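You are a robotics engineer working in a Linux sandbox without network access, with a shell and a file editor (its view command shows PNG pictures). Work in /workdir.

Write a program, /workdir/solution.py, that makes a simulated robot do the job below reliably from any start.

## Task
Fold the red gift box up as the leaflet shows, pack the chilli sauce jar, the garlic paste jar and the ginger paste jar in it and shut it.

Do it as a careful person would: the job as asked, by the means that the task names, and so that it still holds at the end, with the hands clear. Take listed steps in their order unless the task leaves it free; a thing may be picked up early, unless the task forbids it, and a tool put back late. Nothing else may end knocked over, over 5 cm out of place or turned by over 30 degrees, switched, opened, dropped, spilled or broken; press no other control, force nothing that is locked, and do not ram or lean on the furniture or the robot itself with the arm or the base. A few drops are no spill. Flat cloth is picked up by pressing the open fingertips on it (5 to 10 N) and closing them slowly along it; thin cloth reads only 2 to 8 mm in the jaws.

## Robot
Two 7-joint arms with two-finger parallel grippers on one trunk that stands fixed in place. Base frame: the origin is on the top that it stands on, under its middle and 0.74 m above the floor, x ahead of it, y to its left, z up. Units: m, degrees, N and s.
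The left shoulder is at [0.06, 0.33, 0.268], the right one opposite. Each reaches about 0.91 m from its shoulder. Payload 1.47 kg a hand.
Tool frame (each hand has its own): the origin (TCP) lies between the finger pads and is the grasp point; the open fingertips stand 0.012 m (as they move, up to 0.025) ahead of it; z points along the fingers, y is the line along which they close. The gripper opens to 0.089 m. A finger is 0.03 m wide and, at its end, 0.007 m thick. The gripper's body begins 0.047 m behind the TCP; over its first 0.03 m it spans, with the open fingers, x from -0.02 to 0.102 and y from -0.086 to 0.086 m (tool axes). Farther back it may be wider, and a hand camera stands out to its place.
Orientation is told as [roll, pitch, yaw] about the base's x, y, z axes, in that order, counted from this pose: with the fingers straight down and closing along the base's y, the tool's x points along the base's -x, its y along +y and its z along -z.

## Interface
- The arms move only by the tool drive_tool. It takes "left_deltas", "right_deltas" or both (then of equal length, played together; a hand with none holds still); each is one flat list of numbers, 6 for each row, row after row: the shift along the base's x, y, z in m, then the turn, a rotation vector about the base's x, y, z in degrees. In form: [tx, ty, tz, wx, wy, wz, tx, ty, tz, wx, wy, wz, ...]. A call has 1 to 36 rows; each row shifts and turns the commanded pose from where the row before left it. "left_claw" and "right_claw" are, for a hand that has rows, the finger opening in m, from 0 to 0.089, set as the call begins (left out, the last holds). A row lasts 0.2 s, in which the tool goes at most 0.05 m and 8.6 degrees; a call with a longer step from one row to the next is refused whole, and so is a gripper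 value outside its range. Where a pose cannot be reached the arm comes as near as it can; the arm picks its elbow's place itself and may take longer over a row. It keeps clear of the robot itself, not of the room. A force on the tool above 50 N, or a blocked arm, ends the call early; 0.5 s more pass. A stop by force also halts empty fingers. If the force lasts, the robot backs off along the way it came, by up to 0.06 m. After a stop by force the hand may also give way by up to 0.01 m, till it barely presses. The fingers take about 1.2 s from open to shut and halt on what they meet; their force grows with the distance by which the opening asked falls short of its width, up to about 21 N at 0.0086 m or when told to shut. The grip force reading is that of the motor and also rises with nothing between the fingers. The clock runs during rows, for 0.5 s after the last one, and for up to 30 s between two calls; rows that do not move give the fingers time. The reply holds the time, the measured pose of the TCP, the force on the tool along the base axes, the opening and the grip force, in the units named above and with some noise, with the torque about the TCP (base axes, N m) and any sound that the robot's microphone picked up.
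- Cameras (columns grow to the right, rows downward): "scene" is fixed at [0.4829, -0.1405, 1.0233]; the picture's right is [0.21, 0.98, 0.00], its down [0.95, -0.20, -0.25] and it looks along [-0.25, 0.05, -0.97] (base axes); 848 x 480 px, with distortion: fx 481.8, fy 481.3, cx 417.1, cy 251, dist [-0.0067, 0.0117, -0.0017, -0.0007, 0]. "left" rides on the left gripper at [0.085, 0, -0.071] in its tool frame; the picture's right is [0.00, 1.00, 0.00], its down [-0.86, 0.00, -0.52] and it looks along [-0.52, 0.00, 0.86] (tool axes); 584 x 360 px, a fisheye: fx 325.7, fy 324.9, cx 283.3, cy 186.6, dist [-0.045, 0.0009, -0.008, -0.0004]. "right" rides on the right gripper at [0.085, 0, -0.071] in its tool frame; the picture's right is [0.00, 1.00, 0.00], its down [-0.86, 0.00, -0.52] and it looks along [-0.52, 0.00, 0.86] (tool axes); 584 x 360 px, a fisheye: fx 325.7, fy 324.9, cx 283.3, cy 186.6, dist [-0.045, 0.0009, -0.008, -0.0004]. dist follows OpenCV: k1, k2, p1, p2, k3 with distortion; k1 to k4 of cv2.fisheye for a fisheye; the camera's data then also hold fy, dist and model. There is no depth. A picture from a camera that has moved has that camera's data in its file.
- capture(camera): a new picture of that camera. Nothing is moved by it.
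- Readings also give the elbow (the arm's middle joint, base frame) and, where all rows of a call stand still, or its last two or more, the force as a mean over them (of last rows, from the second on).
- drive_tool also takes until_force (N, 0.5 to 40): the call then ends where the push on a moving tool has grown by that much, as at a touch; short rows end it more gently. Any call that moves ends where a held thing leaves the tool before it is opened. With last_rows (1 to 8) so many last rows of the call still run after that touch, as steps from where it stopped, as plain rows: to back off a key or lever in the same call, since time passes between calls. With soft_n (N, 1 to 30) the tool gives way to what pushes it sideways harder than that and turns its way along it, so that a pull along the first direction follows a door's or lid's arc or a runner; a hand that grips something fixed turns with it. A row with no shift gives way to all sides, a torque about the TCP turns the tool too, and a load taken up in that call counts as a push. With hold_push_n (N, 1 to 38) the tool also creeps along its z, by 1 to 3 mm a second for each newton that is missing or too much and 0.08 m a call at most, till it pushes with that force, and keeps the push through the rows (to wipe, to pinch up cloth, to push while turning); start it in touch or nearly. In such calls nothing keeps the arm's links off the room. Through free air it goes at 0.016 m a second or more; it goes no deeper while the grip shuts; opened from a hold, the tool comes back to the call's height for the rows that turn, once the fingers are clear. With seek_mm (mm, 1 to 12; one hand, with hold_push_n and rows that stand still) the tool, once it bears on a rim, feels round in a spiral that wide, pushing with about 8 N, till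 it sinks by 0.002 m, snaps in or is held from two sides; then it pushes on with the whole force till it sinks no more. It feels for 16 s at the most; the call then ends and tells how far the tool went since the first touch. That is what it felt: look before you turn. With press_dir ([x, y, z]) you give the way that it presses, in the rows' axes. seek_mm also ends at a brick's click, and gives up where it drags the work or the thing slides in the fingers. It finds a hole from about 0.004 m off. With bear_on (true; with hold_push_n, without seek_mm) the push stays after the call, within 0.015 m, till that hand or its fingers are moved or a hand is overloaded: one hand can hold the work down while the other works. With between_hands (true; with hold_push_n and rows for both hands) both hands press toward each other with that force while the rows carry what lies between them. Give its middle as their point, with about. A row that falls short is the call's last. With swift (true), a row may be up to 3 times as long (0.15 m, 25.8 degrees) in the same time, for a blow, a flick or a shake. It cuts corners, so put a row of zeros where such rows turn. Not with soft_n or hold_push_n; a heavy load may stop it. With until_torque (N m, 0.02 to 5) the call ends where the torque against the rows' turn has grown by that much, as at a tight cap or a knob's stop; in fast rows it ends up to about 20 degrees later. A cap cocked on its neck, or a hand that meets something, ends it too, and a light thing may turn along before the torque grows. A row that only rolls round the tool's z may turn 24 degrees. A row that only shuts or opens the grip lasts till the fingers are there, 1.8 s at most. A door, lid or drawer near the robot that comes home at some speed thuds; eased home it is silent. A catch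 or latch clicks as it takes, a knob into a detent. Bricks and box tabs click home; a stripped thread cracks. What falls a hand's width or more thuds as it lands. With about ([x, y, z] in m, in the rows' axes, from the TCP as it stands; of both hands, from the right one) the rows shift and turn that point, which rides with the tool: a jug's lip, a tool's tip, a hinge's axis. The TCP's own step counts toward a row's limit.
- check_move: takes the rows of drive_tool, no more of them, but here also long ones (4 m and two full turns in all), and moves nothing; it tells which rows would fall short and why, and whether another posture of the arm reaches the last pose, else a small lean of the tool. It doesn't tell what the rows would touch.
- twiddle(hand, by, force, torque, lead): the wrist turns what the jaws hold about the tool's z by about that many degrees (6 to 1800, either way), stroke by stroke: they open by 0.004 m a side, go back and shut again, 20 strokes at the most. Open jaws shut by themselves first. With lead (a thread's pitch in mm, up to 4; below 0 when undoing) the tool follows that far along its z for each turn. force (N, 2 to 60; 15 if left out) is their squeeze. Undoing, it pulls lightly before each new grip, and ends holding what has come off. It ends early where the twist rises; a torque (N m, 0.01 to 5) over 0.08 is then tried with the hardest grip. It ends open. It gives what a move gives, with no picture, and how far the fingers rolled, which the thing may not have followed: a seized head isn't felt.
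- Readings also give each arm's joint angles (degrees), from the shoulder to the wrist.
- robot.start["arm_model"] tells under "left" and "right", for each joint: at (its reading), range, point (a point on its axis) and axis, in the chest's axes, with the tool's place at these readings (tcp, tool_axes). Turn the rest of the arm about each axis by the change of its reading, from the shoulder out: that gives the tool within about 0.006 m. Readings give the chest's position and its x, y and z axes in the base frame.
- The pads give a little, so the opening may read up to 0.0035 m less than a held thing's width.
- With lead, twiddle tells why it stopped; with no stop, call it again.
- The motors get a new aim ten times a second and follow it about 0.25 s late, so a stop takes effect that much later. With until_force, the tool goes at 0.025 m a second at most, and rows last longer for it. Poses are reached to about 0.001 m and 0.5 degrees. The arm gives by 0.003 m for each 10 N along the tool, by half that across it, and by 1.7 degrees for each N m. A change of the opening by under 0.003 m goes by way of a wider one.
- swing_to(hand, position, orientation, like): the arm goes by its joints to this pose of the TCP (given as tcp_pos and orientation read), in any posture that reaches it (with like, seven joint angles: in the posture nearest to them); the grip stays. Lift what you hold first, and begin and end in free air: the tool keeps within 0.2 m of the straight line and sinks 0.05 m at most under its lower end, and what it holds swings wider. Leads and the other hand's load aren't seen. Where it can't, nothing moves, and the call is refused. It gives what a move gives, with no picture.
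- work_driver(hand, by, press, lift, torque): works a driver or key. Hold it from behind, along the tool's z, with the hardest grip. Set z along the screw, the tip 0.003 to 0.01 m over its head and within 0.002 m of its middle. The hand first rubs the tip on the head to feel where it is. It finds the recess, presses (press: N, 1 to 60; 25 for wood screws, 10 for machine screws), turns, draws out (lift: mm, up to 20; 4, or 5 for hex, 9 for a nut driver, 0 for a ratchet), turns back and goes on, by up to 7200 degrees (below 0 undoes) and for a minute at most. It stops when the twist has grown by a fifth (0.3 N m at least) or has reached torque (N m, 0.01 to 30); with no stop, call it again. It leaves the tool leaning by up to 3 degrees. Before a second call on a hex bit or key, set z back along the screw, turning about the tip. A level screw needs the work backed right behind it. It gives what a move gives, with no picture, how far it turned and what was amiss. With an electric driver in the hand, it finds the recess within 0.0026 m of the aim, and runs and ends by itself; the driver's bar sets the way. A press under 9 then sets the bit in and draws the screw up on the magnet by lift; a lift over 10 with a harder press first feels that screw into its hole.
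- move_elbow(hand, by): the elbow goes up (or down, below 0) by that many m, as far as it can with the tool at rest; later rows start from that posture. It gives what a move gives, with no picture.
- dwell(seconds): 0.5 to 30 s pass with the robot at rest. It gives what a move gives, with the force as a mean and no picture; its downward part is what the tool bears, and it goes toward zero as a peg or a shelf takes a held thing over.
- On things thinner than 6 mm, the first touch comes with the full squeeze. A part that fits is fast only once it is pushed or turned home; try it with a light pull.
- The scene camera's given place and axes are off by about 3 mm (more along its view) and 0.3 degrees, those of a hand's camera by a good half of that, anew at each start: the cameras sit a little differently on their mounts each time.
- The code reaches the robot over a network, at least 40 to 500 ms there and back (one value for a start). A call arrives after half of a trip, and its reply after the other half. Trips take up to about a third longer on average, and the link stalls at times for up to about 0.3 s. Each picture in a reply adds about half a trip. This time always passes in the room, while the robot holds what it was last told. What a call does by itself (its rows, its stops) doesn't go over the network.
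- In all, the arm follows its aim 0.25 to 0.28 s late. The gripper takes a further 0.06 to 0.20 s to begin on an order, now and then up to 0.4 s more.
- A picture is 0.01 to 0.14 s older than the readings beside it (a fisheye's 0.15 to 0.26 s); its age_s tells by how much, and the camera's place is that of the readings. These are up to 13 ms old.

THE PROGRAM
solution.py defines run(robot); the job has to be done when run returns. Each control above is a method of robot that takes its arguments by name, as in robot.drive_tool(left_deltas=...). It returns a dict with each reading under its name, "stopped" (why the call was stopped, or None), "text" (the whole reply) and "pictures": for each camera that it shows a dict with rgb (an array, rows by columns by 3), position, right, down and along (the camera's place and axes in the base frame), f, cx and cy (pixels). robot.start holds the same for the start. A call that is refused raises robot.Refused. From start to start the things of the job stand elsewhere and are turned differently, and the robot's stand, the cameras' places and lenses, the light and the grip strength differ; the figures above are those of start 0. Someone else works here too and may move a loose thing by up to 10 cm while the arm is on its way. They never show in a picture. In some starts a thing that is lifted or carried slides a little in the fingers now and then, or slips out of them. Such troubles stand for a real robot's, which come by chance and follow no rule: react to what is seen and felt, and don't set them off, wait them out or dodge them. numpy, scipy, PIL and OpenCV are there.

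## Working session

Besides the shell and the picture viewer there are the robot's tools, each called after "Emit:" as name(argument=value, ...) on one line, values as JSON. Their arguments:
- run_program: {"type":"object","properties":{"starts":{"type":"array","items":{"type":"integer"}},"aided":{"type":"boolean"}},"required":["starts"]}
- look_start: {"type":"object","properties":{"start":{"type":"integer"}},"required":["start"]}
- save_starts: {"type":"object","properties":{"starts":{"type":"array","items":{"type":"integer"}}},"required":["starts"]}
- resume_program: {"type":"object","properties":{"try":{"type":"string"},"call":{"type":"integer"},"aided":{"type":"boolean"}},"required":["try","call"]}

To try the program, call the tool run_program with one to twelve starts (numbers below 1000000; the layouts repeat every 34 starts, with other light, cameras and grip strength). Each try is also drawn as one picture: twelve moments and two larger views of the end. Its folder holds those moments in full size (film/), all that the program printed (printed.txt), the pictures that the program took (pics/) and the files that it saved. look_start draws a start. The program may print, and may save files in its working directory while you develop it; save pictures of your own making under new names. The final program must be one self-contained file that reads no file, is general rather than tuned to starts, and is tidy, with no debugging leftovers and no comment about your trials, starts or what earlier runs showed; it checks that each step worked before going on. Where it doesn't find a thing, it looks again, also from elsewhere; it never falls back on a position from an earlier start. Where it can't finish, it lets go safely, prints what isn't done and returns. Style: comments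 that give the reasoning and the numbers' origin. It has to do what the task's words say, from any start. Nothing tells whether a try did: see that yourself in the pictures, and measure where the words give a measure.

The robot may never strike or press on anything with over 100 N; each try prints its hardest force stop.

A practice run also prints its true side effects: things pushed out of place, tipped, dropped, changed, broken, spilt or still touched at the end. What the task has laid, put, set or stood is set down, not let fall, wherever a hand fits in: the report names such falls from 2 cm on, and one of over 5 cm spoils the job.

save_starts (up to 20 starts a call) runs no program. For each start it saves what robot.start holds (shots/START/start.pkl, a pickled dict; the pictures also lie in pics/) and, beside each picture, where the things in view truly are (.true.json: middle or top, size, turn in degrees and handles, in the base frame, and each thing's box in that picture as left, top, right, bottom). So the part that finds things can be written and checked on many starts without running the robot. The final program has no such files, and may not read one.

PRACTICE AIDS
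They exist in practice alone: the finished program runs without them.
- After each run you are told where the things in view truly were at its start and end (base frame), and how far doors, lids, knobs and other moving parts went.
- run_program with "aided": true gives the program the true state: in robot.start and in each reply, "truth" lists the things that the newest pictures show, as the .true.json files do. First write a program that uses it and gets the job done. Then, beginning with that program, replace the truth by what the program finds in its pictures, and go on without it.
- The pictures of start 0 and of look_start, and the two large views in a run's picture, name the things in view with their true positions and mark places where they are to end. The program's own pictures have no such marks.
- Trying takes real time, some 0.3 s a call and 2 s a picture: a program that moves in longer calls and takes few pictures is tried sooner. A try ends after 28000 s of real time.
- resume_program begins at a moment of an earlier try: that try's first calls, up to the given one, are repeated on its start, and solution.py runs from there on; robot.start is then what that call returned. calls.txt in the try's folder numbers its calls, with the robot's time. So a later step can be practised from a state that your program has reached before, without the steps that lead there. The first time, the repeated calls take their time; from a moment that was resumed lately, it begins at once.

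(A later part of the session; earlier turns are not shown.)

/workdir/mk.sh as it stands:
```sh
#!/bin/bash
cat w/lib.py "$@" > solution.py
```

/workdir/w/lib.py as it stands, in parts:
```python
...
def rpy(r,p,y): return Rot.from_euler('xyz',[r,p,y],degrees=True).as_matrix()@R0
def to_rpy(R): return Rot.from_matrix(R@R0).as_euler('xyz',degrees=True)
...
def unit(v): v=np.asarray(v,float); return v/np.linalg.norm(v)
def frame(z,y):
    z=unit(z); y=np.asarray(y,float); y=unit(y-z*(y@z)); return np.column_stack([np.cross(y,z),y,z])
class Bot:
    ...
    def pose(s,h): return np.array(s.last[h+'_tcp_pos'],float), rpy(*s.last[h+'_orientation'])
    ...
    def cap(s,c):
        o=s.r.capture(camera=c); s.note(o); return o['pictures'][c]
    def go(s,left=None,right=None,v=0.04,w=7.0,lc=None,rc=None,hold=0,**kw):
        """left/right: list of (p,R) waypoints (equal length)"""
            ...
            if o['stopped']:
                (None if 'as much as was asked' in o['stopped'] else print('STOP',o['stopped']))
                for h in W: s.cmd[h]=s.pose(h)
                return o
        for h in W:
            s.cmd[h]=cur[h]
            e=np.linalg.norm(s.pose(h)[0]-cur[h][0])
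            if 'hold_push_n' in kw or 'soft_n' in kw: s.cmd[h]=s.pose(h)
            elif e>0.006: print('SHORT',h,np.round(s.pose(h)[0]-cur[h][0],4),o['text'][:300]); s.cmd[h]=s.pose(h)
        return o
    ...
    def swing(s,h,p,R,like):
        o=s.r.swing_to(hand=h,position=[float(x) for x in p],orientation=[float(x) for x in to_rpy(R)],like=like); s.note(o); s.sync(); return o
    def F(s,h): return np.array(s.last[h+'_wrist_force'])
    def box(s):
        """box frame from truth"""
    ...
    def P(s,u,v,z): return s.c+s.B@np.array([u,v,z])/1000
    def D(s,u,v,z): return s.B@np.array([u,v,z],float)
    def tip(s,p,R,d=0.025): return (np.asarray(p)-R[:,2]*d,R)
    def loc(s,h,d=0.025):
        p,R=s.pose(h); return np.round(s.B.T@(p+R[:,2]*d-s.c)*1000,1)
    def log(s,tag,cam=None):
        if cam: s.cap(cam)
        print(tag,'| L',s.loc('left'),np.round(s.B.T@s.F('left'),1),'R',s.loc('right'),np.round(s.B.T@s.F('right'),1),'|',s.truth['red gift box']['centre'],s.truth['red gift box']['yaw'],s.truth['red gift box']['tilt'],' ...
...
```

Emit:
run_program(starts=[0], aided=true)

```text
start 0: the program ran to its end; ended at 39 s after 24 calls; force stops 0; side effects: gift is still touched; picture: runs/009_start0/film.png
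truly, at the start (base frame, m): red gift box middle [0.251, -0.059, 0.002], turned 88.0 degrees; chilli sauce jar middle [0.097, 0.223, 0.02], turned 16.0 degrees; red gift box inside top [0.247, -0.058, 0.003], turned 88.0 degrees; garlic paste jar middle [0.31, 0.214, 0.02], turned 159.0 degrees; ginger paste jar middle [0.27, -0.418, 0.02], turned 119.0 degrees; red gift box right front ear middle [0.344, 0.058, 0.002], turned to -0.0 degrees (shut 90.0, open 0.0); red gift box left front ear middle [0.334, -0.182, 0.002], turned to -0.0 degrees (shut 90.0, open 0.0); red gift box right inner wall middle [0.26, 0.143, 0.002], turned to 0.0 degrees (shut 90.0, open 0.0); red gift box left inner wall middle [0.242, -0.261, 0.002], turned to 0.0 degrees (shut 90.0, open 0.0); red gift box left wall top middle [0.244, -0.225, 0.002], turned to 0.0 degrees (shut 90.0, open 0.0); red gift box right wall top middle [0.258, 0.108, 0.002], turned to 0.0 degrees (shut 90.0, open 0.0); red gift box left outer wall middle [0.245, -0.189, 0.002], turned to -0.0 degrees (shut 90.0, open 0.0); red gift box right outer wall middle [0.257, 0.072, 0.002], turned to -0.0 degrees (shut 90.0, open 0.0); red gift box front wall middle [0.34, -0.062, 0.002], turned to 0.0 degrees (shut 90.0, open 0.0); red gift box left back ear middle [0.158, -0.175, 0.002], turned to 0.0 degrees (shut 90.0, open 0.0); red gift box right back ear middle [0.169, 0.065, 0.002], turned to 0.0 degrees (shut 90.0, open 0.0)
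truly, at the end (base frame, m): red gift box middle [0.251, -0.059, 0.002], turned 87.0 degrees; chilli sauce jar middle [0.097, 0.223, 0.02], turned 16.0 degrees; red gift box inside top [0.247, -0.059, 0.003], turned 87.0 degrees; garlic paste jar middle [0.31, 0.214, 0.02], turned 159.0 degrees; ginger paste jar middle [0.27, -0.418, 0.02], turned 119.0 degrees; red gift box right outer wall middle [0.258, 0.071, 0.002], turned to 0.0 degrees (shut 90.0, open 0.0); red gift box front wall middle [0.339, -0.064, 0.002], turned to 0.0 degrees (shut 90.0, open 0.0); red gift box back wall middle [0.162, -0.055, 0.002], turned to 0.0 degrees (shut 90.0, open 0.0); red gift box right back ear middle [0.17, 0.065, 0.002], turned to 0.0 degrees (shut 90.0, open 0.0); red gift box right front ear middle [0.345, 0.056, 0.002], turned to 0.0 degrees (shut 90.0, open 0.0); red gift box right wall top middle [0.26, 0.107, 0.002], turned to -0.0 degrees (shut 90.0, open 0.0); red gift box left front ear middle [0.332, -0.184, 0.002], turned to 0.0 degrees (shut 90.0, open 0.0); red gift box right inner wall middle [0.261, 0.142, 0.002], turned to -0.0 degrees (shut 90.0, open 0.0); red gift box left outer wall middle [0.244, -0.19, 0.002], turned to 0.0 degrees (shut 90.0, open 0.0); red gift box right lid wing middle [0.08, 0.061, 0.002], turned to 0.0 degrees (shut 90.0, open 0.0); red gift box lid middle [0.075, -0.05, 0.002], turned to -0.0 degrees (shut 90.0, open 0.0)
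truly, parts that move: red gift box right front ear turns from 90 (shut) to 0 (open) degrees: -0 at the start, -0 to -0 on the way, 0 at the end; red gift box left front ear turns from 90 (shut) to 0 (open) degrees: -0 at the start, -0 to -0 on the way, 0 at the end; red gift box right inner wall turns from 90 (shut) to 0 (open) degrees: 0 at the start, 0 to 0 on the way, -0 at the end; red gift box left inner wall turns from 90 (shut) to 0 (open) degrees: 0 at the start, 0 to 0 on the way, 0 at the end; red gift box left wall top turns from 90 (shut) to 0 (open) degrees: 0 at the start, 0 to 0 on the way, -0 at the end; red gift box right wall top turns from 90 (shut) to 0 (open) degrees: 0 at the start, 0 to 0 on the way, -0 at the end; red gift box left outer wall turns from 90 (shut) to 0 (open) degrees: -0 at the start, -0 to -0 on the way, 0 at the end; red gift box right outer wall turns from 90 (shut) to 0 (open) degrees: -0 at the start, -0 to -0 on the way, 0 at the end
touch | L [48.4 -0.8  3.7] [ 0.  -0.7  0.9] R [-186.5 -135.7  175. ] [0.3 0.2 0.1] | [0.251, -0.059, 0.002] 88.0 0 
pin | L [49.2 -0.3  2.5] [ 6.4  6.1 24.7] R [-186.5 -135.7  175. ] [ 0.2 -0.5  0.2] | [0.251, -0.059, 0.002] 88.0 0 
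[49.7, 6.6, 14.8, 153.0, 67.7, 7.9, -4.3] chest axes: [[1.0, 0.0, 0.0002], [0.0, 1.0, 0.0], [-0.0002, 0.0, 1.0]]
down | L [49.1 -0.4  2.4] [ 6.7  5.5 23.9] R [ -51.  -145.6    0.4] [-1.2  0.4 -0.5] | [0.251, -0.059, 0.002] 88.0 0 
edge | L [49.  -0.2  2.5] [ 6.1  5.9 24.4] R [ -50.1 -135.9    0.5] [ 0.2 -0.1  0.1] | [0.251, -0.059, 0.002] 87.0 0 
push | L [49.  -0.2  2.5] [ 5.7  4.9 23.5] R [ -51.  -135.1    1.1] [-0.8 -4.7 -0.4] | [0.251, -0.059, 0.002] 87.0 0 FW=1
up | L [48.9 -0.2  2.5] [ 5.5  5.9 23.5] R [ -51.2 -135.     4.5] [ 0.4 -4.8 -1.2] | [0.251, -0.059, 0.002] 87.0 0 FW=4
up | L [48.9 -0.2  2.5] [ 5.   5.7 23.9] R [ -51.2 -134.7    8.6] [ 0.1 -2.6 -0.5] | [0.251, -0.059, 0.002] 87.0 0 FW=6
up | L [48.8 -0.2  2.5] [ 5.2  6.4 24.1] R [ -51.1 -131.5   12.2] [ 1.  -0.1 -0.3] | [0.251, -0.059, 0.002] 87.0 0 
up | L [48.8 -0.3  2.5] [ 4.6  6.4 23.9] R [ -50.7 -127.8   16.4] [ 0.4  1.1 -0.3] | [0.251, -0.059, 0.002] 87.0 0 
45 | L [48.8 -0.3  2.5] [ 4.4  4.3 23. ] R [ -49.6 -117.5   47.5] [ 0.1 -0.2 -0.3] | [0.251, -0.059, 0.002] 87.0 0 
rel | L [48.8 -0.4  2.5] [ 3.9  4.1 25.6] R [ -48.3 -148.4   46.8] [-0.7 -0.4  0. ] | [0.251, -0.059, 0.002] 87.0 0 
rel+10 | L [48.8 -0.4  2.5] [ 3.9  4.1 25.6] R [ -48.3 -148.4   46.8] [-0.7 -0.4  0. ] | [0.251, -0.059, 0.002] 87.0 0
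```

```bash
cd /workdir; cat > w/e3.py <<'E'
def run(robot):
    b=Bot(robot); b.box()
    b.swing('left',[0.36,0.1,0.2],rpy(0,0,180),[30,0,0,110,0,70,30])
    b.swing('right',[0.38,-0.25,0.2],rpy(0,0,-90),[10,0,0,110,0,70,-80])
    Rl=frame(b.D(-0.35,0,-1),b.D(-1,0,0))
    b.go(left=b.tip(b.P(60,0,20),Rl),lc=0.0)
    b.go(left=b.tip(b.P(60,0,-3),Rl),until_force=4); b.log('touch')
    o=b.go(left=(None,None),hold=6,hold_push_n=25,bear_on=True,press_dir=[0,0,-1]); b.log('pin')
    pd=[float(x) for x in b.D(0,1,0)]
    tl=np.radians(6)
    Rr=frame(b.D(0.0,np.sin(tl),-np.cos(tl)),b.D(0,-1,0)); print(to_rpy(Rr))
    if Rr[1,0]>0: Rr=Rr@np.diag([-1,-1,1])
    Rr=frame(b.D(0.0,np.sin(tl),-np.cos(tl)),b.D(0,-1,0))
    def pad(u,v,z,R=Rr): return (b.P(u,v,z)-R@[0,0.0445,0.012],R)
    def ploc():
        p,R=b.pose('right'); return np.round(b.B.T@(p+R@[0,0.0445,0.012]-b.c)*1000,1)
    U=-75
    b.go(right=pad(U,-132,30),rc=0.089,hold=2)
    b.go(right=pad(U,-132,-3),until_force=3); print('table',ploc()); z0=ploc()[2]+0.3
    def at(t,back=0): t=np.radians(t); return pad(U,-56.5-65*np.cos(t)-back,z0+65*np.sin(t)-max(0,np.degrees(t)-30)*0.3)
    b.go(right=pad(U,-128,z0),hold=2)
    b.go(right=pad(U,-115,z0),until_force=3); print('edge',ploc())
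    b.go(right=(None,None),hold=4,hold_push_n=6,press_dir=pd); b.log('push','right'); print(ploc())
    p,R=b.cmd['right']
    b.go(right=[(p+b.D(0,0.065*(1-np.cos(t)),0.065*np.sin(t)),None) for t in np.radians([5,12,20,28,35])],hold_push_n=5,press_dir=pd); b.log('up','right'); print(ploc())
    for t in (45,60,90,120):
        b.go(right=[at(x) for x in np.linspace(t-20,t,4)[1:]],hold=5); b.log(f'at {t}','right'); print(ploc())
        b.go(right=[at(x,0) for x in (t-10,t-20,t-30)],hold=2); b.log('rel','right')
        robot.dwell(seconds=10); b.log('rel+10','right')
E
./mk.sh w/e3.py
```

```text
(no output)
```

Emit:
run_program(starts=[0], aided=true)

```text
start 0: the program ran to its end; ended at 82 s after 37 calls; force stops 0; side effects: gift is still touched; picture: runs/010_start0/film.png
truly, at the start (base frame, m): red gift box middle [0.251, -0.059, 0.002], turned 88.0 degrees; chilli sauce jar middle [0.097, 0.223, 0.02], turned 16.0 degrees; red gift box inside top [0.247, -0.058, 0.003], turned 88.0 degrees; garlic paste jar middle [0.31, 0.214, 0.02], turned 159.0 degrees; ginger paste jar middle [0.27, -0.418, 0.02], turned 119.0 degrees; red gift box right front ear middle [0.344, 0.058, 0.002], turned to -0.0 degrees (shut 90.0, open 0.0); red gift box left front ear middle [0.334, -0.182, 0.002], turned to -0.0 degrees (shut 90.0, open 0.0); red gift box right inner wall middle [0.26, 0.143, 0.002], turned to 0.0 degrees (shut 90.0, open 0.0); red gift box left inner wall middle [0.242, -0.261, 0.002], turned to 0.0 degrees (shut 90.0, open 0.0); red gift box left wall top middle [0.244, -0.225, 0.002], turned to 0.0 degrees (shut 90.0, open 0.0); red gift box right wall top middle [0.258, 0.108, 0.002], turned to 0.0 degrees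 (shut 90.0, open 0.0); red gift box left outer wall middle [0.245, -0.189, 0.002], turned to -0.0 degrees (shut 90.0, open 0.0); red gift box right outer wall middle [0.257, 0.072, 0.002], turned to -0.0 degrees (shut 90.0, open 0.0); red gift box front wall middle [0.34, -0.062, 0.002], turned to 0.0 degrees (shut 90.0, open 0.0); red gift box left back ear middle [0.158, -0.175, 0.002], turned to 0.0 degrees (shut 90.0, open 0.0); red gift box right back ear middle [0.169, 0.065, 0.002], turned to 0.0 degrees (shut 90.0, open 0.0)
truly, at the end (base frame, m): red gift box middle [0.252, -0.06, 0.002], turned 87.0 degrees; chilli sauce jar middle [0.097, 0.223, 0.02], turned 16.0 degrees; red gift box inside top [0.248, -0.06, 0.003], turned 87.0 degrees; garlic paste jar middle [0.31, 0.214, 0.02], turned 159.0 degrees; ginger paste jar middle [0.27, -0.418, 0.02], turned 119.0 degrees; red gift box right outer wall middle [0.258, 0.071, 0.002], turned to 0.0 degrees (shut 90.0, open 0.0); red gift box left outer wall middle [0.246, -0.191, 0.002], turned to -0.0 degrees (shut 90.0, open 0.0); red gift box right wall top middle [0.26, 0.106, 0.002], turned to -0.0 degrees (shut 90.0, open 0.0); red gift box right back ear middle [0.17, 0.064, 0.002], turned to 0.0 degrees (shut 90.0, open 0.0); red gift box right front ear middle [0.345, 0.056, 0.002], turned to 0.0 degrees (shut 90.0, open 0.0); red gift box left front ear middle [0.334, -0.184, 0.002], turned to -0.0 degrees (shut 90.0, open 0.0); red gift box back wall middle [0.163, -0.056, 0.002], turned to 0.0 degrees (shut 90.0, open 0.0); red gift box left wall top middle [0.244, -0.227, 0.002], turned to -0.0 degrees (shut 90.0, open 0.0); red gift box front wall middle [0.341, -0.064, 0.002], turned to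 0.0 degrees (shut 90.0, open 0.0); red gift box left back ear middle [0.159, -0.176, 0.002], turned to -0.0 degrees (shut 90.0, open 0.0); red gift box right inner wall middle [0.262, 0.142, 0.002], turned to -0.0 degrees (shut 90.0, open 0.0)
truly, parts that move: red gift box right front ear turns from 90 (shut) to 0 (open) degrees: -0 at the start, -0 to -0 on the way, 0 at the end; red gift box left front ear turns from 90 (shut) to 0 (open) degrees: -0 at the start, -0 to -0 on the way, -0 at the end; red gift box right inner wall turns from 90 (shut) to 0 (open) degrees: 0 at the start, 0 to 0 on the way, -0 at the end; red gift box left inner wall turns from 90 (shut) to 0 (open) degrees: 0 at the start, 0 to 0 on the way, -0 at the end; red gift box left wall top turns from 90 (shut) to 0 (open) degrees: 0 at the start, 0 to 0 on the way, -0 at the end; red gift box right wall top turns from 90 (shut) to 0 (open) degrees: 0 at the start, 0 to 0 on the way, -0 at the end; red gift box left outer wall turns from 90 (shut) to 0 (open) degrees: -0 at the start, -0 to -0 on the way, -0 at the end; red gift box right outer wall turns from 90 (shut) to 0 (open) degrees: -0 at the start, -0 to -0 on the way, 0 at the end
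touch | L [59.   0.4  3.7] [-0.5  0.3  0.8] R [-186.2 -135.7  174.8] [-0.3 -1.2  0.6] | [0.251, -0.059, 0.002] 88.0 0 
pin | L [59.2  0.2  2.7] [ 7.   5.7 24.9] R [-186.2 -135.6  174.8] [ 0.2 -0.4 -0.8] | [0.251, -0.059, 0.002] 88.0 0 
[ -6.   0. -92.]
table [ -76.8 -133.2    1.2]
edge [ -74.2 -118.1    3.1]
push | L [58.9 -0.   2.7] [ 5.5  4.6 25. ] R [-74.  -66.2  -4.8] [-0.6 -1.6  2.5] | [0.251, -0.059, 0.002] 87.0 0 
[ -74.  -111.8    3.7]
up | L [58.8 -0.   2.7] [ 6.1  5.5 25.4] R [-74.4 -44.9  30.8] [ 0.7 -0.3 -0.8] | [0.252, -0.059, 0.002] 87.0 0 
[-74.4 -90.5  39. ]
at 45 | L [58.7 -0.1  2.7] [ 4.8  4.4 24.2] R [-74.4 -57.5  34.7] [-0.3 -0.2  0.2] | [0.252, -0.059, 0.002] 87.0 0 
[ -74.3 -103.1   42.9]
rel | L [58.7 -0.1  2.7] [ 4.8  4.3 24.1] R [-76.1 -73.5  10.2] [ 0.2 -0.3  0.4] | [0.252, -0.059, 0.002] 87.0 0 
rel+10 | L [58.7 -0.1  2.7] [ 4.8  4.3 24.1] R [-76.1 -73.5  10.2] [ 0.2 -0.3  0.4] | [0.252, -0.06, 0.002] 87.0 0 
at 60 | L [58.1 -0.4  2.5] [ 4.9  2.9 23.5] R [-75.3 -43.2  41. ] [-0.7 -0.2  0.2] | [0.252, -0.06, 0.002] 87.0 0 
[-75.2 -88.8  49.2]
rel | L [58.1 -0.5  2.4] [ 4.9  4.2 25.5] R [-75.4 -67.1  26.3] [-0.4  0.5 -0.7] | [0.252, -0.06, 0.002] 87.0 0 
rel+10 | L [58.1 -0.5  2.4] [ 4.9  4.2 25.5] R [-75.4 -67.1  26.3] [-0.4  0.5 -0.7] | [0.252, -0.06, 0.002] 87.0 0 
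at 90 | L [57.7 -0.7  2.6] [ 4.8  3.5 25.7] R [-74.9 -12.3  41.3] [ 0.2  0.6 -0.6] | [0.252, -0.06, 0.002] 87.0 0 
[-74.8 -57.9  49.5]
rel | L [57.6 -0.7  2.6] [ 4.9  3.8 25.3] R [-75.1 -44.2  41.2] [-0.   1.  -0.7] | [0.252, -0.06, 0.002] 87.0 0 
rel+10 | L [57.6 -0.7  2.6] [ 4.9  3.8 25.3] R [-75.1 -44.2  41.2] [-0.   1.  -0.7] | [0.252, -0.06, 0.002] 87.0 0 
at 120 | L [57.5 -0.9  2.6] [ 4.2  3.2 24.6] R [-74.7  20.6  23. ] [-0.   0.3  0.2] | [0.252, -0.06, 0.002] 87.0 0 
[-74.6 -25.1  31.2]
rel | L [57.5 -0.9  2.6] [ 5.1  3.1 25. ] R [-75.2 -10.9  40.1] [-0.6  0.1  0.8] | [0.252, -0.06, 0.002] 87.0 0 
rel+10 | L [57.5 -0.9  2.6] [ 5.1  3.1 25. ] R [-75.2 -10.9  40.1] [-0.6  0.1  0.8] | [0.252, -0.06, 0.002] 87.0 0
```

```bash
cd /workdir; cat > w/e3.py <<'E'
def run(robot):
    b=Bot(robot); b.box()
    b.swing('left',[0.36,0.1,0.2],rpy(0,0,180),[30,0,0,110,0,70,30])
    b.swing('right',[0.38,-0.25,0.2],rpy(0,0,-90),[10,0,0,110,0,70,-80])
    Rl=frame(b.D(-0.35,0,-1),b.D(-1,0,0))
    b.go(left=b.tip(b.P(60,0,20),Rl),lc=0.0)
    b.go(left=b.tip(b.P(60,0,-3),Rl),until_force=4)
    o=b.go(left=(None,None),hold=6,hold_push_n=25,bear_on=True,press_dir=[0,0,-1]); b.log('pin')
    pd=[float(x) for x in b.D(0,1,0)]
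    Rr=frame(b.D(0.0,0,-1),b.D(0,-1,0))
    OFF=np.array([0,-0.0065,0.025])
    def pad(u,v,z,R=Rr): return (b.P(u,v,z)-R@OFF,R)
    def ploc():
        p,R=b.pose('right'); return np.round(b.B.T@(p+R@OFF-b.c)*1000,1)
    U=-75
    def at(t,back=0): t=np.radians(t); return pad(U,-56.5-65*np.cos(t)-back,65*np.sin(t)-max(0,np.degrees(t)-30)*0.2)
    for N in (6,10):
        b.go(right=pad(U,-128,30),rc=0.0,hold=2)
        b.go(right=pad(U,-126,0),v=0.01,hold=2); print('table',ploc(),b.F('right'))
        b.go(right=(None,None),hold=8,hold_push_n=N,press_dir=[float(x) for x in unit(b.D(0,1,-0.12))]); b.log('push','right'); print(ploc())
        p,R=b.cmd['right']
        b.go(right=[(p+b.D(0,0.065*(1-np.cos(t)),0.065*np.sin(t)),None) for t in np.radians([8,20,32])],hold=2); b.log('up','right'); print(ploc())
        if b.truth['front wall']['now']>20: break
    else: return
    for t in (45,60,90,120):
        b.go(right=[at(x) for x in np.linspace(t-20,t,4)[1:]],hold=5); b.log(f'at {t}','right')
        b.go(right=[at(x,0) for x in (t-10,t-20,t-30)],hold=2); b.log('rel','right')
        robot.dwell(seconds=10); b.log('rel+10','right')
E
./mk.sh w/e3.py
```

```text
(no output)
```

Emit:
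run_program(starts=[0], aided=true)

```text
start 0: the program ran to its end; ended at 28 s after 17 calls; force stops 0; side effects: gift is still touched; picture: runs/011_start0/film.png
truly, at the start (base frame, m): red gift box middle [0.251, -0.059, 0.002], turned 88.0 degrees; chilli sauce jar middle [0.097, 0.223, 0.02], turned 16.0 degrees; red gift box inside top [0.247, -0.058, 0.003], turned 88.0 degrees; garlic paste jar middle [0.31, 0.214, 0.02], turned 159.0 degrees; ginger paste jar middle [0.27, -0.418, 0.02], turned 119.0 degrees; red gift box right front ear middle [0.344, 0.058, 0.002], turned to -0.0 degrees (shut 90.0, open 0.0); red gift box left front ear middle [0.334, -0.182, 0.002], turned to -0.0 degrees (shut 90.0, open 0.0); red gift box right inner wall middle [0.26, 0.143, 0.002], turned to 0.0 degrees (shut 90.0, open 0.0); red gift box left inner wall middle [0.242, -0.261, 0.002], turned to 0.0 degrees (shut 90.0, open 0.0); red gift box left wall top middle [0.244, -0.225, 0.002], turned to 0.0 degrees (shut 90.0, open 0.0); red gift box right wall top middle [0.258, 0.108, 0.002], turned to 0.0 degrees (shut 90.0, open 0.0); red gift box left outer wall middle [0.245, -0.189, 0.002], turned to -0.0 degrees (shut 90.0, open 0.0); red gift box right outer wall middle [0.257, 0.072, 0.002], turned to -0.0 degrees (shut 90.0, open 0.0); red gift box front wall middle [0.34, -0.062, 0.002], turned to 0.0 degrees (shut 90.0, open 0.0); red gift box left back ear middle [0.158, -0.175, 0.002], turned to 0.0 degrees (shut 90.0, open 0.0); red gift box right back ear middle [0.169, 0.065, 0.002], turned to 0.0 degrees (shut 90.0, open 0.0)
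truly, at the end (base frame, m): red gift box middle [0.248, -0.06, 0.002], turned 85.0 degrees; chilli sauce jar middle [0.097, 0.223, 0.02], turned 16.0 degrees; red gift box inside top [0.244, -0.06, 0.003], turned 85.0 degrees; garlic paste jar middle [0.31, 0.214, 0.02], turned 159.0 degrees; ginger paste jar middle [0.27, -0.418, 0.02], turned 119.0 degrees; red gift box right outer wall middle [0.258, 0.07, 0.002], turned to 0.0 degrees (shut 90.0, open 0.0); red gift box left front ear middle [0.326, -0.187, 0.002], turned to -0.0 degrees (shut 90.0, open 0.0); red gift box front wall middle [0.336, -0.067, 0.002], turned to 0.0 degrees (shut 90.0, open 0.0); red gift box right wall top middle [0.261, 0.106, 0.002], turned to -0.0 degrees (shut 90.0, open 0.0); red gift box right back ear middle [0.17, 0.067, 0.002], turned to 0.0 degrees (shut 90.0, open 0.0); red gift box right front ear middle [0.345, 0.053, 0.002], turned to 0.0 degrees (shut 90.0, open 0.0); red gift box back wall middle [0.159, -0.053, 0.002], turned to 0.0 degrees (shut 90.0, open 0.0); red gift box right inner wall middle [0.264, 0.141, 0.002], turned to -0.0 degrees (shut 90.0, open 0.0); red gift box left outer wall middle [0.238, -0.191, 0.002], turned to 0.0 degrees (shut 90.0, open 0.0); red gift box left wall top middle [0.235, -0.226, 0.002], turned to -0.0 degrees (shut 90.0, open 0.0); red gift box right lid wing middle [0.081, 0.065, 0.002], turned to 0.0 degrees (shut 90.0, open 0.0)
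truly, parts that move: red gift box right front ear turns from 90 (shut) to 0 (open) degrees: -0 at the start, -0 to -0 on the way, 0 at the end; red gift box left front ear turns from 90 (shut) to 0 (open) degrees: -0 at the start, -0 to -0 on the way, -0 at the end; red gift box right inner wall turns from 90 (shut) to 0 (open) degrees: 0 at the start, 0 to 0 on the way, -0 at the end; red gift box left inner wall turns from 90 (shut) to 0 (open) degrees: 0 at the start, 0 to 0 on the way, -0 at the end; red gift box left wall top turns from 90 (shut) to 0 (open) degrees: 0 at the start, 0 to 0 on the way, -0 at the end; red gift box right wall top turns from 90 (shut) to 0 (open) degrees: 0 at the start, 0 to 0 on the way, -0 at the end; red gift box left outer wall turns from 90 (shut) to 0 (open) degrees: -0 at the start, -0 to -0 on the way, 0 at the end; red gift box right outer wall turns from 90 (shut) to 0 (open) degrees: -0 at the start, -0 to -0 on the way, 0 at the end
pin | L [59.2  0.2  2.7] [ 7.   5.7 24.9] R [-186.2 -135.6  174.8] [ 0.2 -0.4 -0.8] | [0.251, -0.059, 0.002] 88.0 0 
table [ -75.7 -125.9   -0.3] [-0.4 -1.2 -0.5]
push | L [58.8  0.1  2.7] [ 5.9  5.6 25.7] R [ -75.4 -126.4   -0.4] [-1.5 -6.4  1. ] | [0.251, -0.059, 0.002] 87.0 0 
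[ -75.3 -119.9   -0.4]
up | L [58.4  0.4  2.2] [ 5.2  4.8 24.5] R [ -75.6 -113.    32.3] [-0.4  0.2  0.3] | [0.251, -0.06, 0.002] 87.0 0 FW=1
[ -75.6 -106.5   32.3]
table [ -74.7 -123.3   -0.6] [-1.1  0.2  2.9]
push | L [58.1  0.6  2.2] [ 6.   5.1 25.1] R [ -75.3 -123.7   -0.6] [-3.2 -9.1  1.5] | [0.25, -0.06, 0.002] 86.0 0 
[ -75.3 -117.2   -0.7]
up | L [57.5  0.7  2.6] [ 3.5  6.3 23.3] R [ -75.4 -107.7   32.1] [ 0.3 -0.4  0.4] | [0.248, -0.06, 0.002] 85.0 0 
[ -75.4 -101.2   32.2]
```

```bash
cd /workdir; cat > w/e5.py <<'E'
def run(robot):
    b=Bot(robot); b.box()
    b.swing('left',[0.36,0.1,0.2],rpy(0,0,180),[30,0,0,110,0,70,30])
    b.swing('right',[0.38,-0.25,0.2],rpy(0,0,-90),[10,0,0,110,0,70,-80])
    Rl=frame(b.D(-0.35,0,-1),b.D(-1,0,0))
    b.go(left=b.tip(b.P(60,0,20),Rl),lc=0.0)
    b.go(left=b.tip(b.P(60,0,-3),Rl),until_force=4)
    o=b.go(left=(None,None),hold=6,hold_push_n=30,bear_on=True,press_dir=[0,0,-1]); b.log('pin')
    Rr=frame(b.D(0.0,0,-1),b.D(0,-1,0))
    def F(): return np.round(b.B.T@b.F('right'),2)
    for nm,(u,v) in (('card',(-70,0)),('table',(-200,100))):
        b.go(right=b.tip(b.P(u,v,30),Rr),rc=0.0)
        b.go(right=b.tip(b.P(u,v,-3),Rr),until_force=3)
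        b.go(right=(None,None),hold=6,hold_push_n=8); print(nm,b.loc('right'),F())
        for i in range(3):
            b.go(right=(b.cmd['right'][0]+b.D(0.004,0,0),None),hold_push_n=8); print(nm,b.loc('right'),F())
        b.go(right=(b.cmd['right'][0]+[0,0,0.03],None))
    OFF=np.array([0,-0.0065,0.025])
    U=-60
    def at(t,r=55,back=0):
        t=np.radians(t); n=b.D(0,np.sin(t),np.cos(t)); d=b.D(0,-np.cos(t),np.sin(t))
        R=frame(-d if t>np.radians(45) else b.D(0,1,-1),b.D(0,-1,0)) if t<np.pi/2 else Rr
        if t<=np.radians(45): R=frame(b.D(0,np.cos(t+np.radians(45)-t),-np.sin(np.radians(45))),b.D(0,-1,0))
        return (b.P(U,-56.5,1.5)+d*r/1000-n*(0.0015+back/1000)-R@OFF,R)
    b.go(right=b.tip(b.P(U,-150,40),Rr))
    R=at(0)[1]; b.go(right=(at(0)[0]+b.D(0,-0.03,-0.03),R)); b.go(right=(at(0)[0]+b.D(0,0,-0.02),R),hold=6); print('zero',F())
    def show(tag): 
        f=F(); b.cap('right'); print(tag,f,b.truth['front wall']['now'])
    for t in (0,5,10,20,30): b.go(right=at(t),hold=8); show(f'at {t}')
    for t in (20,10,0,-10): b.go(right=at(t),hold=8); show(f'back {t}')
    for t in (20,40,60): b.go(right=at(t),hold=8); show(f'at {t}')
    for t in (40,20,0): b.go(right=at(t),hold=8); show(f'back {t}')
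    for t in (30,60,90): b.go(right=at(t),hold=8); show(f'at {t}')
    for t in (70,50,30): b.go(right=at(t),hold=8); show(f'back {t}')
    robot.dwell(seconds=20); show('+20')
    for t in (60,90,110,130): b.go(right=at(t),hold=8); show(f'at {t}')
    for t in (110,90,70,50): b.go(right=at(t),hold=8); show(f'back {t}')
    robot.dwell(seconds=20); show('+20')
E
./mk.sh w/e5.py
```

```text
(no output)
```

Emit:
run_program(starts=[30], aided=true)

```text
start 30: the program ran to its end; ended at 157 s after 84 calls; force stops 0; side effects: gift is still touched; gift front is still touched; picture: runs/012_start30/film.png
truly, at the start (base frame, m): red gift box middle [0.228, -0.103, 0.002], turned 102.0 degrees; chilli sauce jar middle [0.291, 0.145, 0.02], turned -111.0 degrees; red gift box inside top [0.224, -0.104, 0.003], turned 102.0 degrees; garlic paste jar middle [0.095, 0.178, 0.02], turned 124.0 degrees; ginger paste jar middle [0.272, -0.419, 0.02], turned -43.0 degrees; red gift box right front ear middle [0.287, 0.033, 0.002], turned to -0.0 degrees (shut 90.0, open 0.0); red gift box front wall middle [0.314, -0.084, 0.002], turned to 0.0 degrees (shut 90.0, open 0.0); red gift box right outer wall middle [0.2, 0.025, 0.002], turned to -0.0 degrees (shut 90.0, open 0.0); red gift box right wall top middle [0.192, 0.06, 0.002], turned to 0.0 degrees (shut 90.0, open 0.0); red gift box right inner wall middle [0.184, 0.095, 0.002], turned to 0.0 degrees (shut 90.0, open 0.0); red gift box left inner wall middle [0.271, -0.3, 0.002], turned to 0.0 degrees (shut 90.0, open 0.0); red gift box left front ear middle [0.339, -0.201, 0.002], turned to -0.0 degrees (shut 90.0, open 0.0); red gift box left wall top middle [0.264, -0.266,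 0.002], turned to 0.0 degrees (shut 90.0, open 0.0); red gift box left outer wall middle [0.256, -0.231, 0.002], turned to -0.0 degrees (shut 90.0, open 0.0); red gift box right back ear middle [0.116, -0.004, 0.002], turned to 0.0 degrees (shut 90.0, open 0.0); red gift box back wall middle [0.141, -0.122, 0.002], turned to -0.0 degrees (shut 90.0, open 0.0)
truly, at the end (base frame, m): red gift box middle [0.227, -0.108, 0.002], turned 101.0 degrees; chilli sauce jar middle [0.291, 0.145, 0.02], turned -111.0 degrees; red gift box inside top [0.224, -0.108, 0.003], turned 101.0 degrees; garlic paste jar middle [0.095, 0.178, 0.02], turned 124.0 degrees; ginger paste jar middle [0.272, -0.419, 0.02], turned -43.0 degrees; red gift box right outer wall middle [0.202, 0.021, 0.002], turned to 0.1 degrees (shut 90.0, open 0.0); red gift box front wall middle [0.301, -0.093, 0.028], turned to 54.1 degrees (shut 90.0, open 0.0); red gift box left front ear middle [0.324, -0.211, 0.027], turned to 0.0 degrees (shut 90.0, open 0.0); red gift box right front ear middle [0.278, 0.025, 0.027], turned to 0.0 degrees (shut 90.0, open 0.0); red gift box right wall top middle [0.195, 0.056, 0.002], turned to -0.0 degrees (shut 90.0, open 0.0); red gift box right back ear middle [0.118, -0.007, 0.002], turned to 0.1 degrees (shut 90.0, open 0.0); red gift box back wall middle [0.14, -0.125, 0.002], turned to 0.0 degrees (shut 90.0, open 0.0); red gift box right inner wall middle [0.188, 0.091, 0.002], turned to -0.0 degrees (shut 90.0, open 0.0); red gift box left outer wall middle [0.253, -0.236, 0.002], turned to 0.0 degrees (shut 90.0, open 0.0); red gift box left wall top middle [0.26, -0.271, 0.002], turned to -0.0 degrees (shut 90.0, open 0.0); red gift box right lid wing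 middle [0.033, -0.033, 0.002], turned to 0.0 degrees (shut 90.0, open 0.0)
truly, parts that move: red gift box right front ear turns from 90 (shut) to 0 (open) degrees: -0 at the start, -0 to -0 on the way, 0 at the end; red gift box front wall turns from 90 (shut) to 0 (open) degrees: 0 at the start, 0 to 124.5 on the way, 54.1 at the end; red gift box right outer wall turns from 90 (shut) to 0 (open) degrees: -0 at the start, -0 to 0.1 on the way, 0.1 at the end; red gift box right wall top turns from 90 (shut) to 0 (open) degrees: 0 at the start, 0 to 0 on the way, -0 at the end; red gift box right inner wall turns from 90 (shut) to 0 (open) degrees: 0 at the start, 0 to 0 on the way, -0 at the end; red gift box left inner wall turns from 90 (shut) to 0 (open) degrees: 0 at the start, 0 to 0 on the way, -0 at the end; red gift box left front ear turns from 90 (shut) to 0 (open) degrees: -0 at the start, -0 to -0 on the way, 0 at the end; red gift box left wall top turns from 90 (shut) to 0 (open) degrees: 0 at the start, 0 to 0 on the way, -0 at the end
-127.    52.8   21.7] [-0.22 -0.57 -0.3 ]
table [-123.3   52.6   19. ] [ 0.45 -0.3   1.5 ]
table [-119.    53.    17.4] [ 0.33 -0.38  0.4 ]
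zero [  0.66 -10.36  -4.4 ]
at 0 [-3.58 -8.65 -7.2 ] 11.8
at 5 [-2.84 -4.2  -1.7 ] 16.9
at 10 [-3.13 -2.71 -2.8 ] 21.3
at 20 [-0.52 -1.01 -3.  ] 29.1
at 30 [ 0.21 -0.45 -3.2 ] 37.2
back 20 [ 0.15 -2.18 -0.4 ] 29.6
back 10 [-0.19 -1.39 -1.3 ] 22.8
back 0 [-3.1   1.27 14.6 ] 19.3
SHORT right [0.0003 0.0004 0.0141] time_s: 59.9
left_tcp_pos: [0.2143, -0.0382, 0.0259]
left_orientation: [19.9, 0.2, -168.0]
left_wrist_force: [-3.0, 6.5, 29.9]
left_mean force: [-3.64, 6.39, 29.71]
left_still pressing with: 30
left_ft_torque: [-0.02, 0.13, -0.04]
left_width: 0.0002
left_grip_force: 22.7
left_joint angles: [41.0, 10
back -10 [-9.49  5.39 35.2 ] 18.9
SHORT right [ 0.0006  0.0006 -0.0128] time_s: 62.4
left_tcp_pos: [0.2144, -0.0383, 0.0259]
left_orientation: [19.9, 0.1, -168.0]
left_wrist_force: [-3.7, 6.5, 29.8]
left_mean force: [-3.51, 6.34, 29.87]
left_still pressing with: 30
left_ft_torque: [0.01, 0.09, -0.04]
left_width: 0.0002
left_grip_force: 22.8
left_joint angles: [41.0, 10.
at 20 [-0.6  -2.33  4.1 ] 20.5
at 40 [ 0.88 -1.62 -2.8 ] 46.1
at 60 [-0.62 -2.42 -3.1 ] 64.7
back 40 [ 0.25 -0.77 -1.5 ] 45.3
back 20 [0.41 0.01 0.6 ] 32.4
SHORT right [-0.0018 -0.0025  0.0064] time_s: 76.0
left_tcp_pos: [0.2143, -0.0387, 0.0259]
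left_orientation: [20.0, 0.2, -168.0]
left_wrist_force: [-3.6, 5.5, 29.2]
left_mean force: [-3.07, 5.0, 28.85]
left_still pressing with: 30
left_ft_torque: [-0.06, 0.07, -0.06]
left_width: 0.0002
left_grip_force: 22.6
left_joint angles: [40.9, 10.
back 0 [-2.68  5.17 17.4 ] 32.4
SHORT right [ 0.0003  0.0006 -0.0074] time_s: 78.5
left_tcp_pos: [0.2143, -0.0388, 0.0259]
left_orientation: [20.0, 0.2, -168.0]
left_wrist_force: [-2.9, 5.0, 28.9]
left_mean force: [-3.15, 5.09, 28.96]
left_still pressing with: 30
left_ft_torque: [-0.03, 0.14, -0.05]
left_width: 0.0002
left_grip_force: 23.0
left_joint angles: [40.9, 10
at 30 [0.47 1.74 1.3 ] 32.4
at 60 [ 0.19 -2.49 -0.2 ] 58.0
at 90 [ 0.22 -2.81  0.5 ] 87.7
back 70 [-1.34 -2.47  1.6 ] 67.9
back 50 [ 0.73 -0.87  0.  ] 48.9
back 30 [ 0.4  -2.95  2.8 ] 32.5
+20 [ 0.4  -2.95  2.8 ] 32.4
at 60 [-1.24 -1.99  1.6 ] 59.1
at 90 [ 0.87 -2.64  3.9 ] 86.9
at 110 [ 1.36 -0.8   8.5 ] 103.9
at 130 [-0.71  1.48  7.7 ] 124.5
back 110 [1.03 0.5  7.  ] 108.1
back 90 [-2.05 -1.    8.2 ] 89.7
back 70 [-1.21 -1.38  5.3 ] 70.4
back 50 [ 0.11 -0.94  0.9 ] 54.1
+20 [ 0.11 -0.94  0.9 ] 54.1
```

```bash
cd /workdir; head -12 runs/012_start30/printed.txt | cut -c1-150; sed -i "s/,o\['text'\]\[:300\])/)/" w/lib.py; cat > w/e5.py <<'E'
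def run(robot):
    b=Bot(robot); b.box()
    b.swing('left',[0.36,0.1,0.2],rpy(0,0,180),[30,0,0,110,0,70,30])
    b.swing('right',[0.38,-0.25,0.2],rpy(0,0,-170),[10,0,0,110,0,70,10])
    Rl=frame(b.D(-0.5,0,-1),b.D(-1,0,0))
    b.go(left=b.tip(b.P(70,25,20),Rl),lc=0.0)
    b.go(left=b.tip(b.P(70,25,-3),Rl),until_force=4)
    o=b.go(left=(None,None),hold=6,hold_push_n=30,bear_on=True,press_dir=[0,0,-1]); b.log('pin')
    def F(): return np.round(b.B.T@np.array(b.last.get('right_mean force',b.F('right'))),2)
    U=-70
    def at(t,back=0):
        # finger's leading flat side (tool -x) against the wall's outer free corner, leaning back
        lean=np.radians(np.interp(t,[0,40,90,170],[40,40,0,0]))
        R=frame(b.D(0,np.sin(lean),-np.cos(lean)),b.D(-1,0,0)); t=np.radians(t)
        n=b.D(0,np.sin(t),np.cos(t)); d=b.D(0,-np.cos(t),np.sin(t))
        e=b.P(U,-56.5,1.5)+d*0.065-n*0.0015
        return (e-R@[-0.016-back/1000,0,0.015],R)
    p,R=at(0,10); b.go(right=(p+[0,0,0.04],R),rc=0.0); b.go(right=(p,R),hold=6); print('zero',F())
    def show(tag): 
        f=F(); b.truth.pop('front wall',0); b.cap('right'); b.cap('left') if 'front wall' not in b.truth else 0; print(tag,f,b.truth.get('front wall',{}).get('now'))
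    last=0
    for T in (20,40,65,90,110,130,150):
        b.go(right=[at(t) for t in np.linspace(last,T,6)],hold=8); show(f'at {T}')
        b.go(right=[at(t) for t in np.linspace(T,T*0.3,6)]+[at(T*0.3,15)],hold=4); show(f'  released')
        if T in (90,150): robot.dwell(seconds=25); show('  +25')
        last=T*0.3
E
./mk.sh w/e5.py
```

```text
pin | L [60.8  0.5  2.4] [10.4  3.4 31.3] R [-175.4 -118.1  174.8] [-0.4 -0.   0.6] | [0.228, -0.104, 0.002] 102.0 0 
card [-70.    0.6   2.1] [-1.39  3.06 10.3 ]
card [-66.8   0.1   2.3] [-3.23  0.18  6.  ]
card [-62.2  -0.4   2.4] [-5.64  0.38  9.1 ]
card [-59.3   0.1   2.5] [-8.14  1.63  9.9 ]
SHORT right [ 0.0327  0.081  -0.0003] time_s: 25.9
left_tcp_pos: [0.2136, -0.0362, 0.026]
left_orientation: [19.6, 0.1, -167.8]
left_wrist_force: [-5.3, 9.6, 30.4]
left_still pressing with: 30
left_ft_torque: [0.08, 0.12, -0.02]
left_width: 0.0002
```

Emit:
run_program(starts=[30], aided=true)

```text
start 30: the program ran to its end; ended at 123 s after 39 calls; force stops 0; side effects: gift is still touched; picture: runs/013_start30/film.png
truly, at the start (base frame, m): red gift box middle [0.228, -0.103, 0.002], turned 102.0 degrees; chilli sauce jar middle [0.291, 0.145, 0.02], turned -111.0 degrees; red gift box inside top [0.224, -0.104, 0.003], turned 102.0 degrees; garlic paste jar middle [0.095, 0.178, 0.02], turned 124.0 degrees; ginger paste jar middle [0.272, -0.419, 0.02], turned -43.0 degrees; red gift box right front ear middle [0.287, 0.033, 0.002], turned to -0.0 degrees (shut 90.0, open 0.0); red gift box front wall middle [0.314, -0.084, 0.002], turned to 0.0 degrees (shut 90.0, open 0.0); red gift box right outer wall middle [0.2, 0.025, 0.002], turned to -0.0 degrees (shut 90.0, open 0.0); red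 gift box right wall top middle [0.192, 0.06, 0.002], turned to 0.0 degrees (shut 90.0, open 0.0); red gift box right inner wall middle [0.184, 0.095, 0.002], turned to 0.0 degrees (shut 90.0, open 0.0); red gift box left inner wall middle [0.271, -0.3, 0.002], turned to 0.0 degrees (shut 90.0, open 0.0); red gift box left front ear middle [0.339, -0.201, 0.002], turned to -0.0 degrees (shut 90.0, open 0.0); red gift box left wall top middle [0.264, -0.266, 0.002], turned to 0.0 degrees (shut 90.0, open 0.0); red gift box left outer wall middle [0.256, -0.231, 0.002], turned to -0.0 degrees (shut 90.0, open 0.0); red gift box right back ear middle [0.116, -0.004, 0.002], turned to 0.0 degrees (shut 90.0, open 0.0); red gift box back wall middle [0.141, -0.122, 0.002], turned to -0.0 degrees (shut 90.0, open 0.0)
truly, at the end (base frame, m): red gift box middle [0.222, -0.111, 0.002], turned 98.0 degrees; chilli sauce jar middle [0.291, 0.145, 0.02], turned -111.0 degrees; red gift box inside top [0.218, -0.111, 0.003], turned 98.0 degrees; garlic paste jar middle [0.095, 0.178, 0.02], turned 124.0 degrees; ginger paste jar middle [0.272, -0.419, 0.02], turned -43.0 degrees; red gift box right outer wall middle [0.203, 0.019, 0.002], turned to 0.1 degrees (shut 90.0, open 0.0); red gift box right back ear middle [0.118, -0.005, 0.002], turned to 0.2 degrees (shut 90.0, open 0.0); red gift box right wall top middle [0.198, 0.054, 0.002], turned to -0.0 degrees (shut 90.0, open 0.0); red gift box right front ear middle [0.27, 0.017, 0.032], turned to -8.3 degrees (shut 90.0, open 0.0); red gift box front wall middle [0.284, -0.102, 0.033], turned to 79.9 degrees (shut 90.0, open 0.0); red gift box left front ear middle [0.305, -0.22, 0.032], turned to -8.3 degrees (shut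 90.0, open 0.0); red gift box back wall middle [0.134, -0.124, 0.002], turned to 0.1 degrees (shut 90.0, open 0.0); red gift box right inner wall middle [0.193, 0.089, 0.002], turned to -0.0 degrees (shut 90.0, open 0.0); red gift box right lid wing middle [0.032, -0.026, 0.002], turned to 0.1 degrees (shut 90.0, open 0.0); red gift box left outer wall middle [0.241, -0.24, 0.002], turned to 0.7 degrees (shut 90.0, open 0.0); red gift box lid middle [0.048, -0.136, 0.002], turned to -0.1 degrees (shut 90.0, open 0.0)
truly, parts that move: red gift box right front ear turns from 90 (shut) to 0 (open) degrees: -0 at the start, -24.4 to -0 on the way, -8.3 at the end; red gift box front wall turns from 90 (shut) to 0 (open) degrees: 0 at the start, 0 to 145.6 on the way, 79.9 at the end; red gift box right outer wall turns from 90 (shut) to 0 (open) degrees: -0 at the start, -0 to 0.2 on the way, 0.1 at the end; red gift box right wall top turns from 90 (shut) to 0 (open) degrees: 0 at the start, 0 to 0 on the way, -0 at the end; red gift box right inner wall turns from 90 (shut) to 0 (open) degrees: 0 at the start, 0 to 0 on the way, -0 at the end; red gift box left inner wall turns from 90 (shut) to 0 (open) degrees: 0 at the start, 0 to 0 on the way, 0 at the end; red gift box left front ear turns from 90 (shut) to 0 (open) degrees: -0 at the start, -24.4 to -0 on the way, -8.3 at the end; red gift box left wall top turns from 90 (shut) to 0 (open) degrees: 0 at the start, 0 to 0 on the way, -0 at the end
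pin | L [71.3 26.3  2.8] [ 9.5  1.1 31.9] R [-175.7 -118.4  175.4] [-0.3 -0.5  0.5] | [0.228, -0.104, 0.002] 102.0 0 
zero [ 0.06  0.06 -0.1 ]
at 20 [-1.83 -2.15 -3.45] 15.8
  released [-0.15 -0.27  0.02] 3.7
at 40 [-1.71 -2.97 -2.36] 34.4
  released [-0.07 -0.12 -0.19] 15.4
at 65 [-1.21 -3.88 -0.14] 56.4
  released [ 0.29 -0.16 -0.24] 28.1
at 90 [ 0.62 -3.36  1.38] 79.7
  released [ 0.22 -0.3   0.11] 41.4
  +25 [ 0.22 -0.3   0.11] 41.4
at 110 [ 0.32 -2.95  2.03] 102.2
  released [ 0.1  -0.35 -0.24] 54.1
at 130 [ 0.76 -1.82  2.55] 127.6
  released [-0.11 -0.25 -0.27] 68.8
SHORT right [0.0051 0.0026 0.0043]
at 150 [-3.41 -8.06 10.26] 145.6
SHORT right [-0.004  -0.0021 -0.0048]
  released [-0.07  0.01 -0.31] 80.0
  +25 [-0.07  0.01 -0.31] 79.9
```

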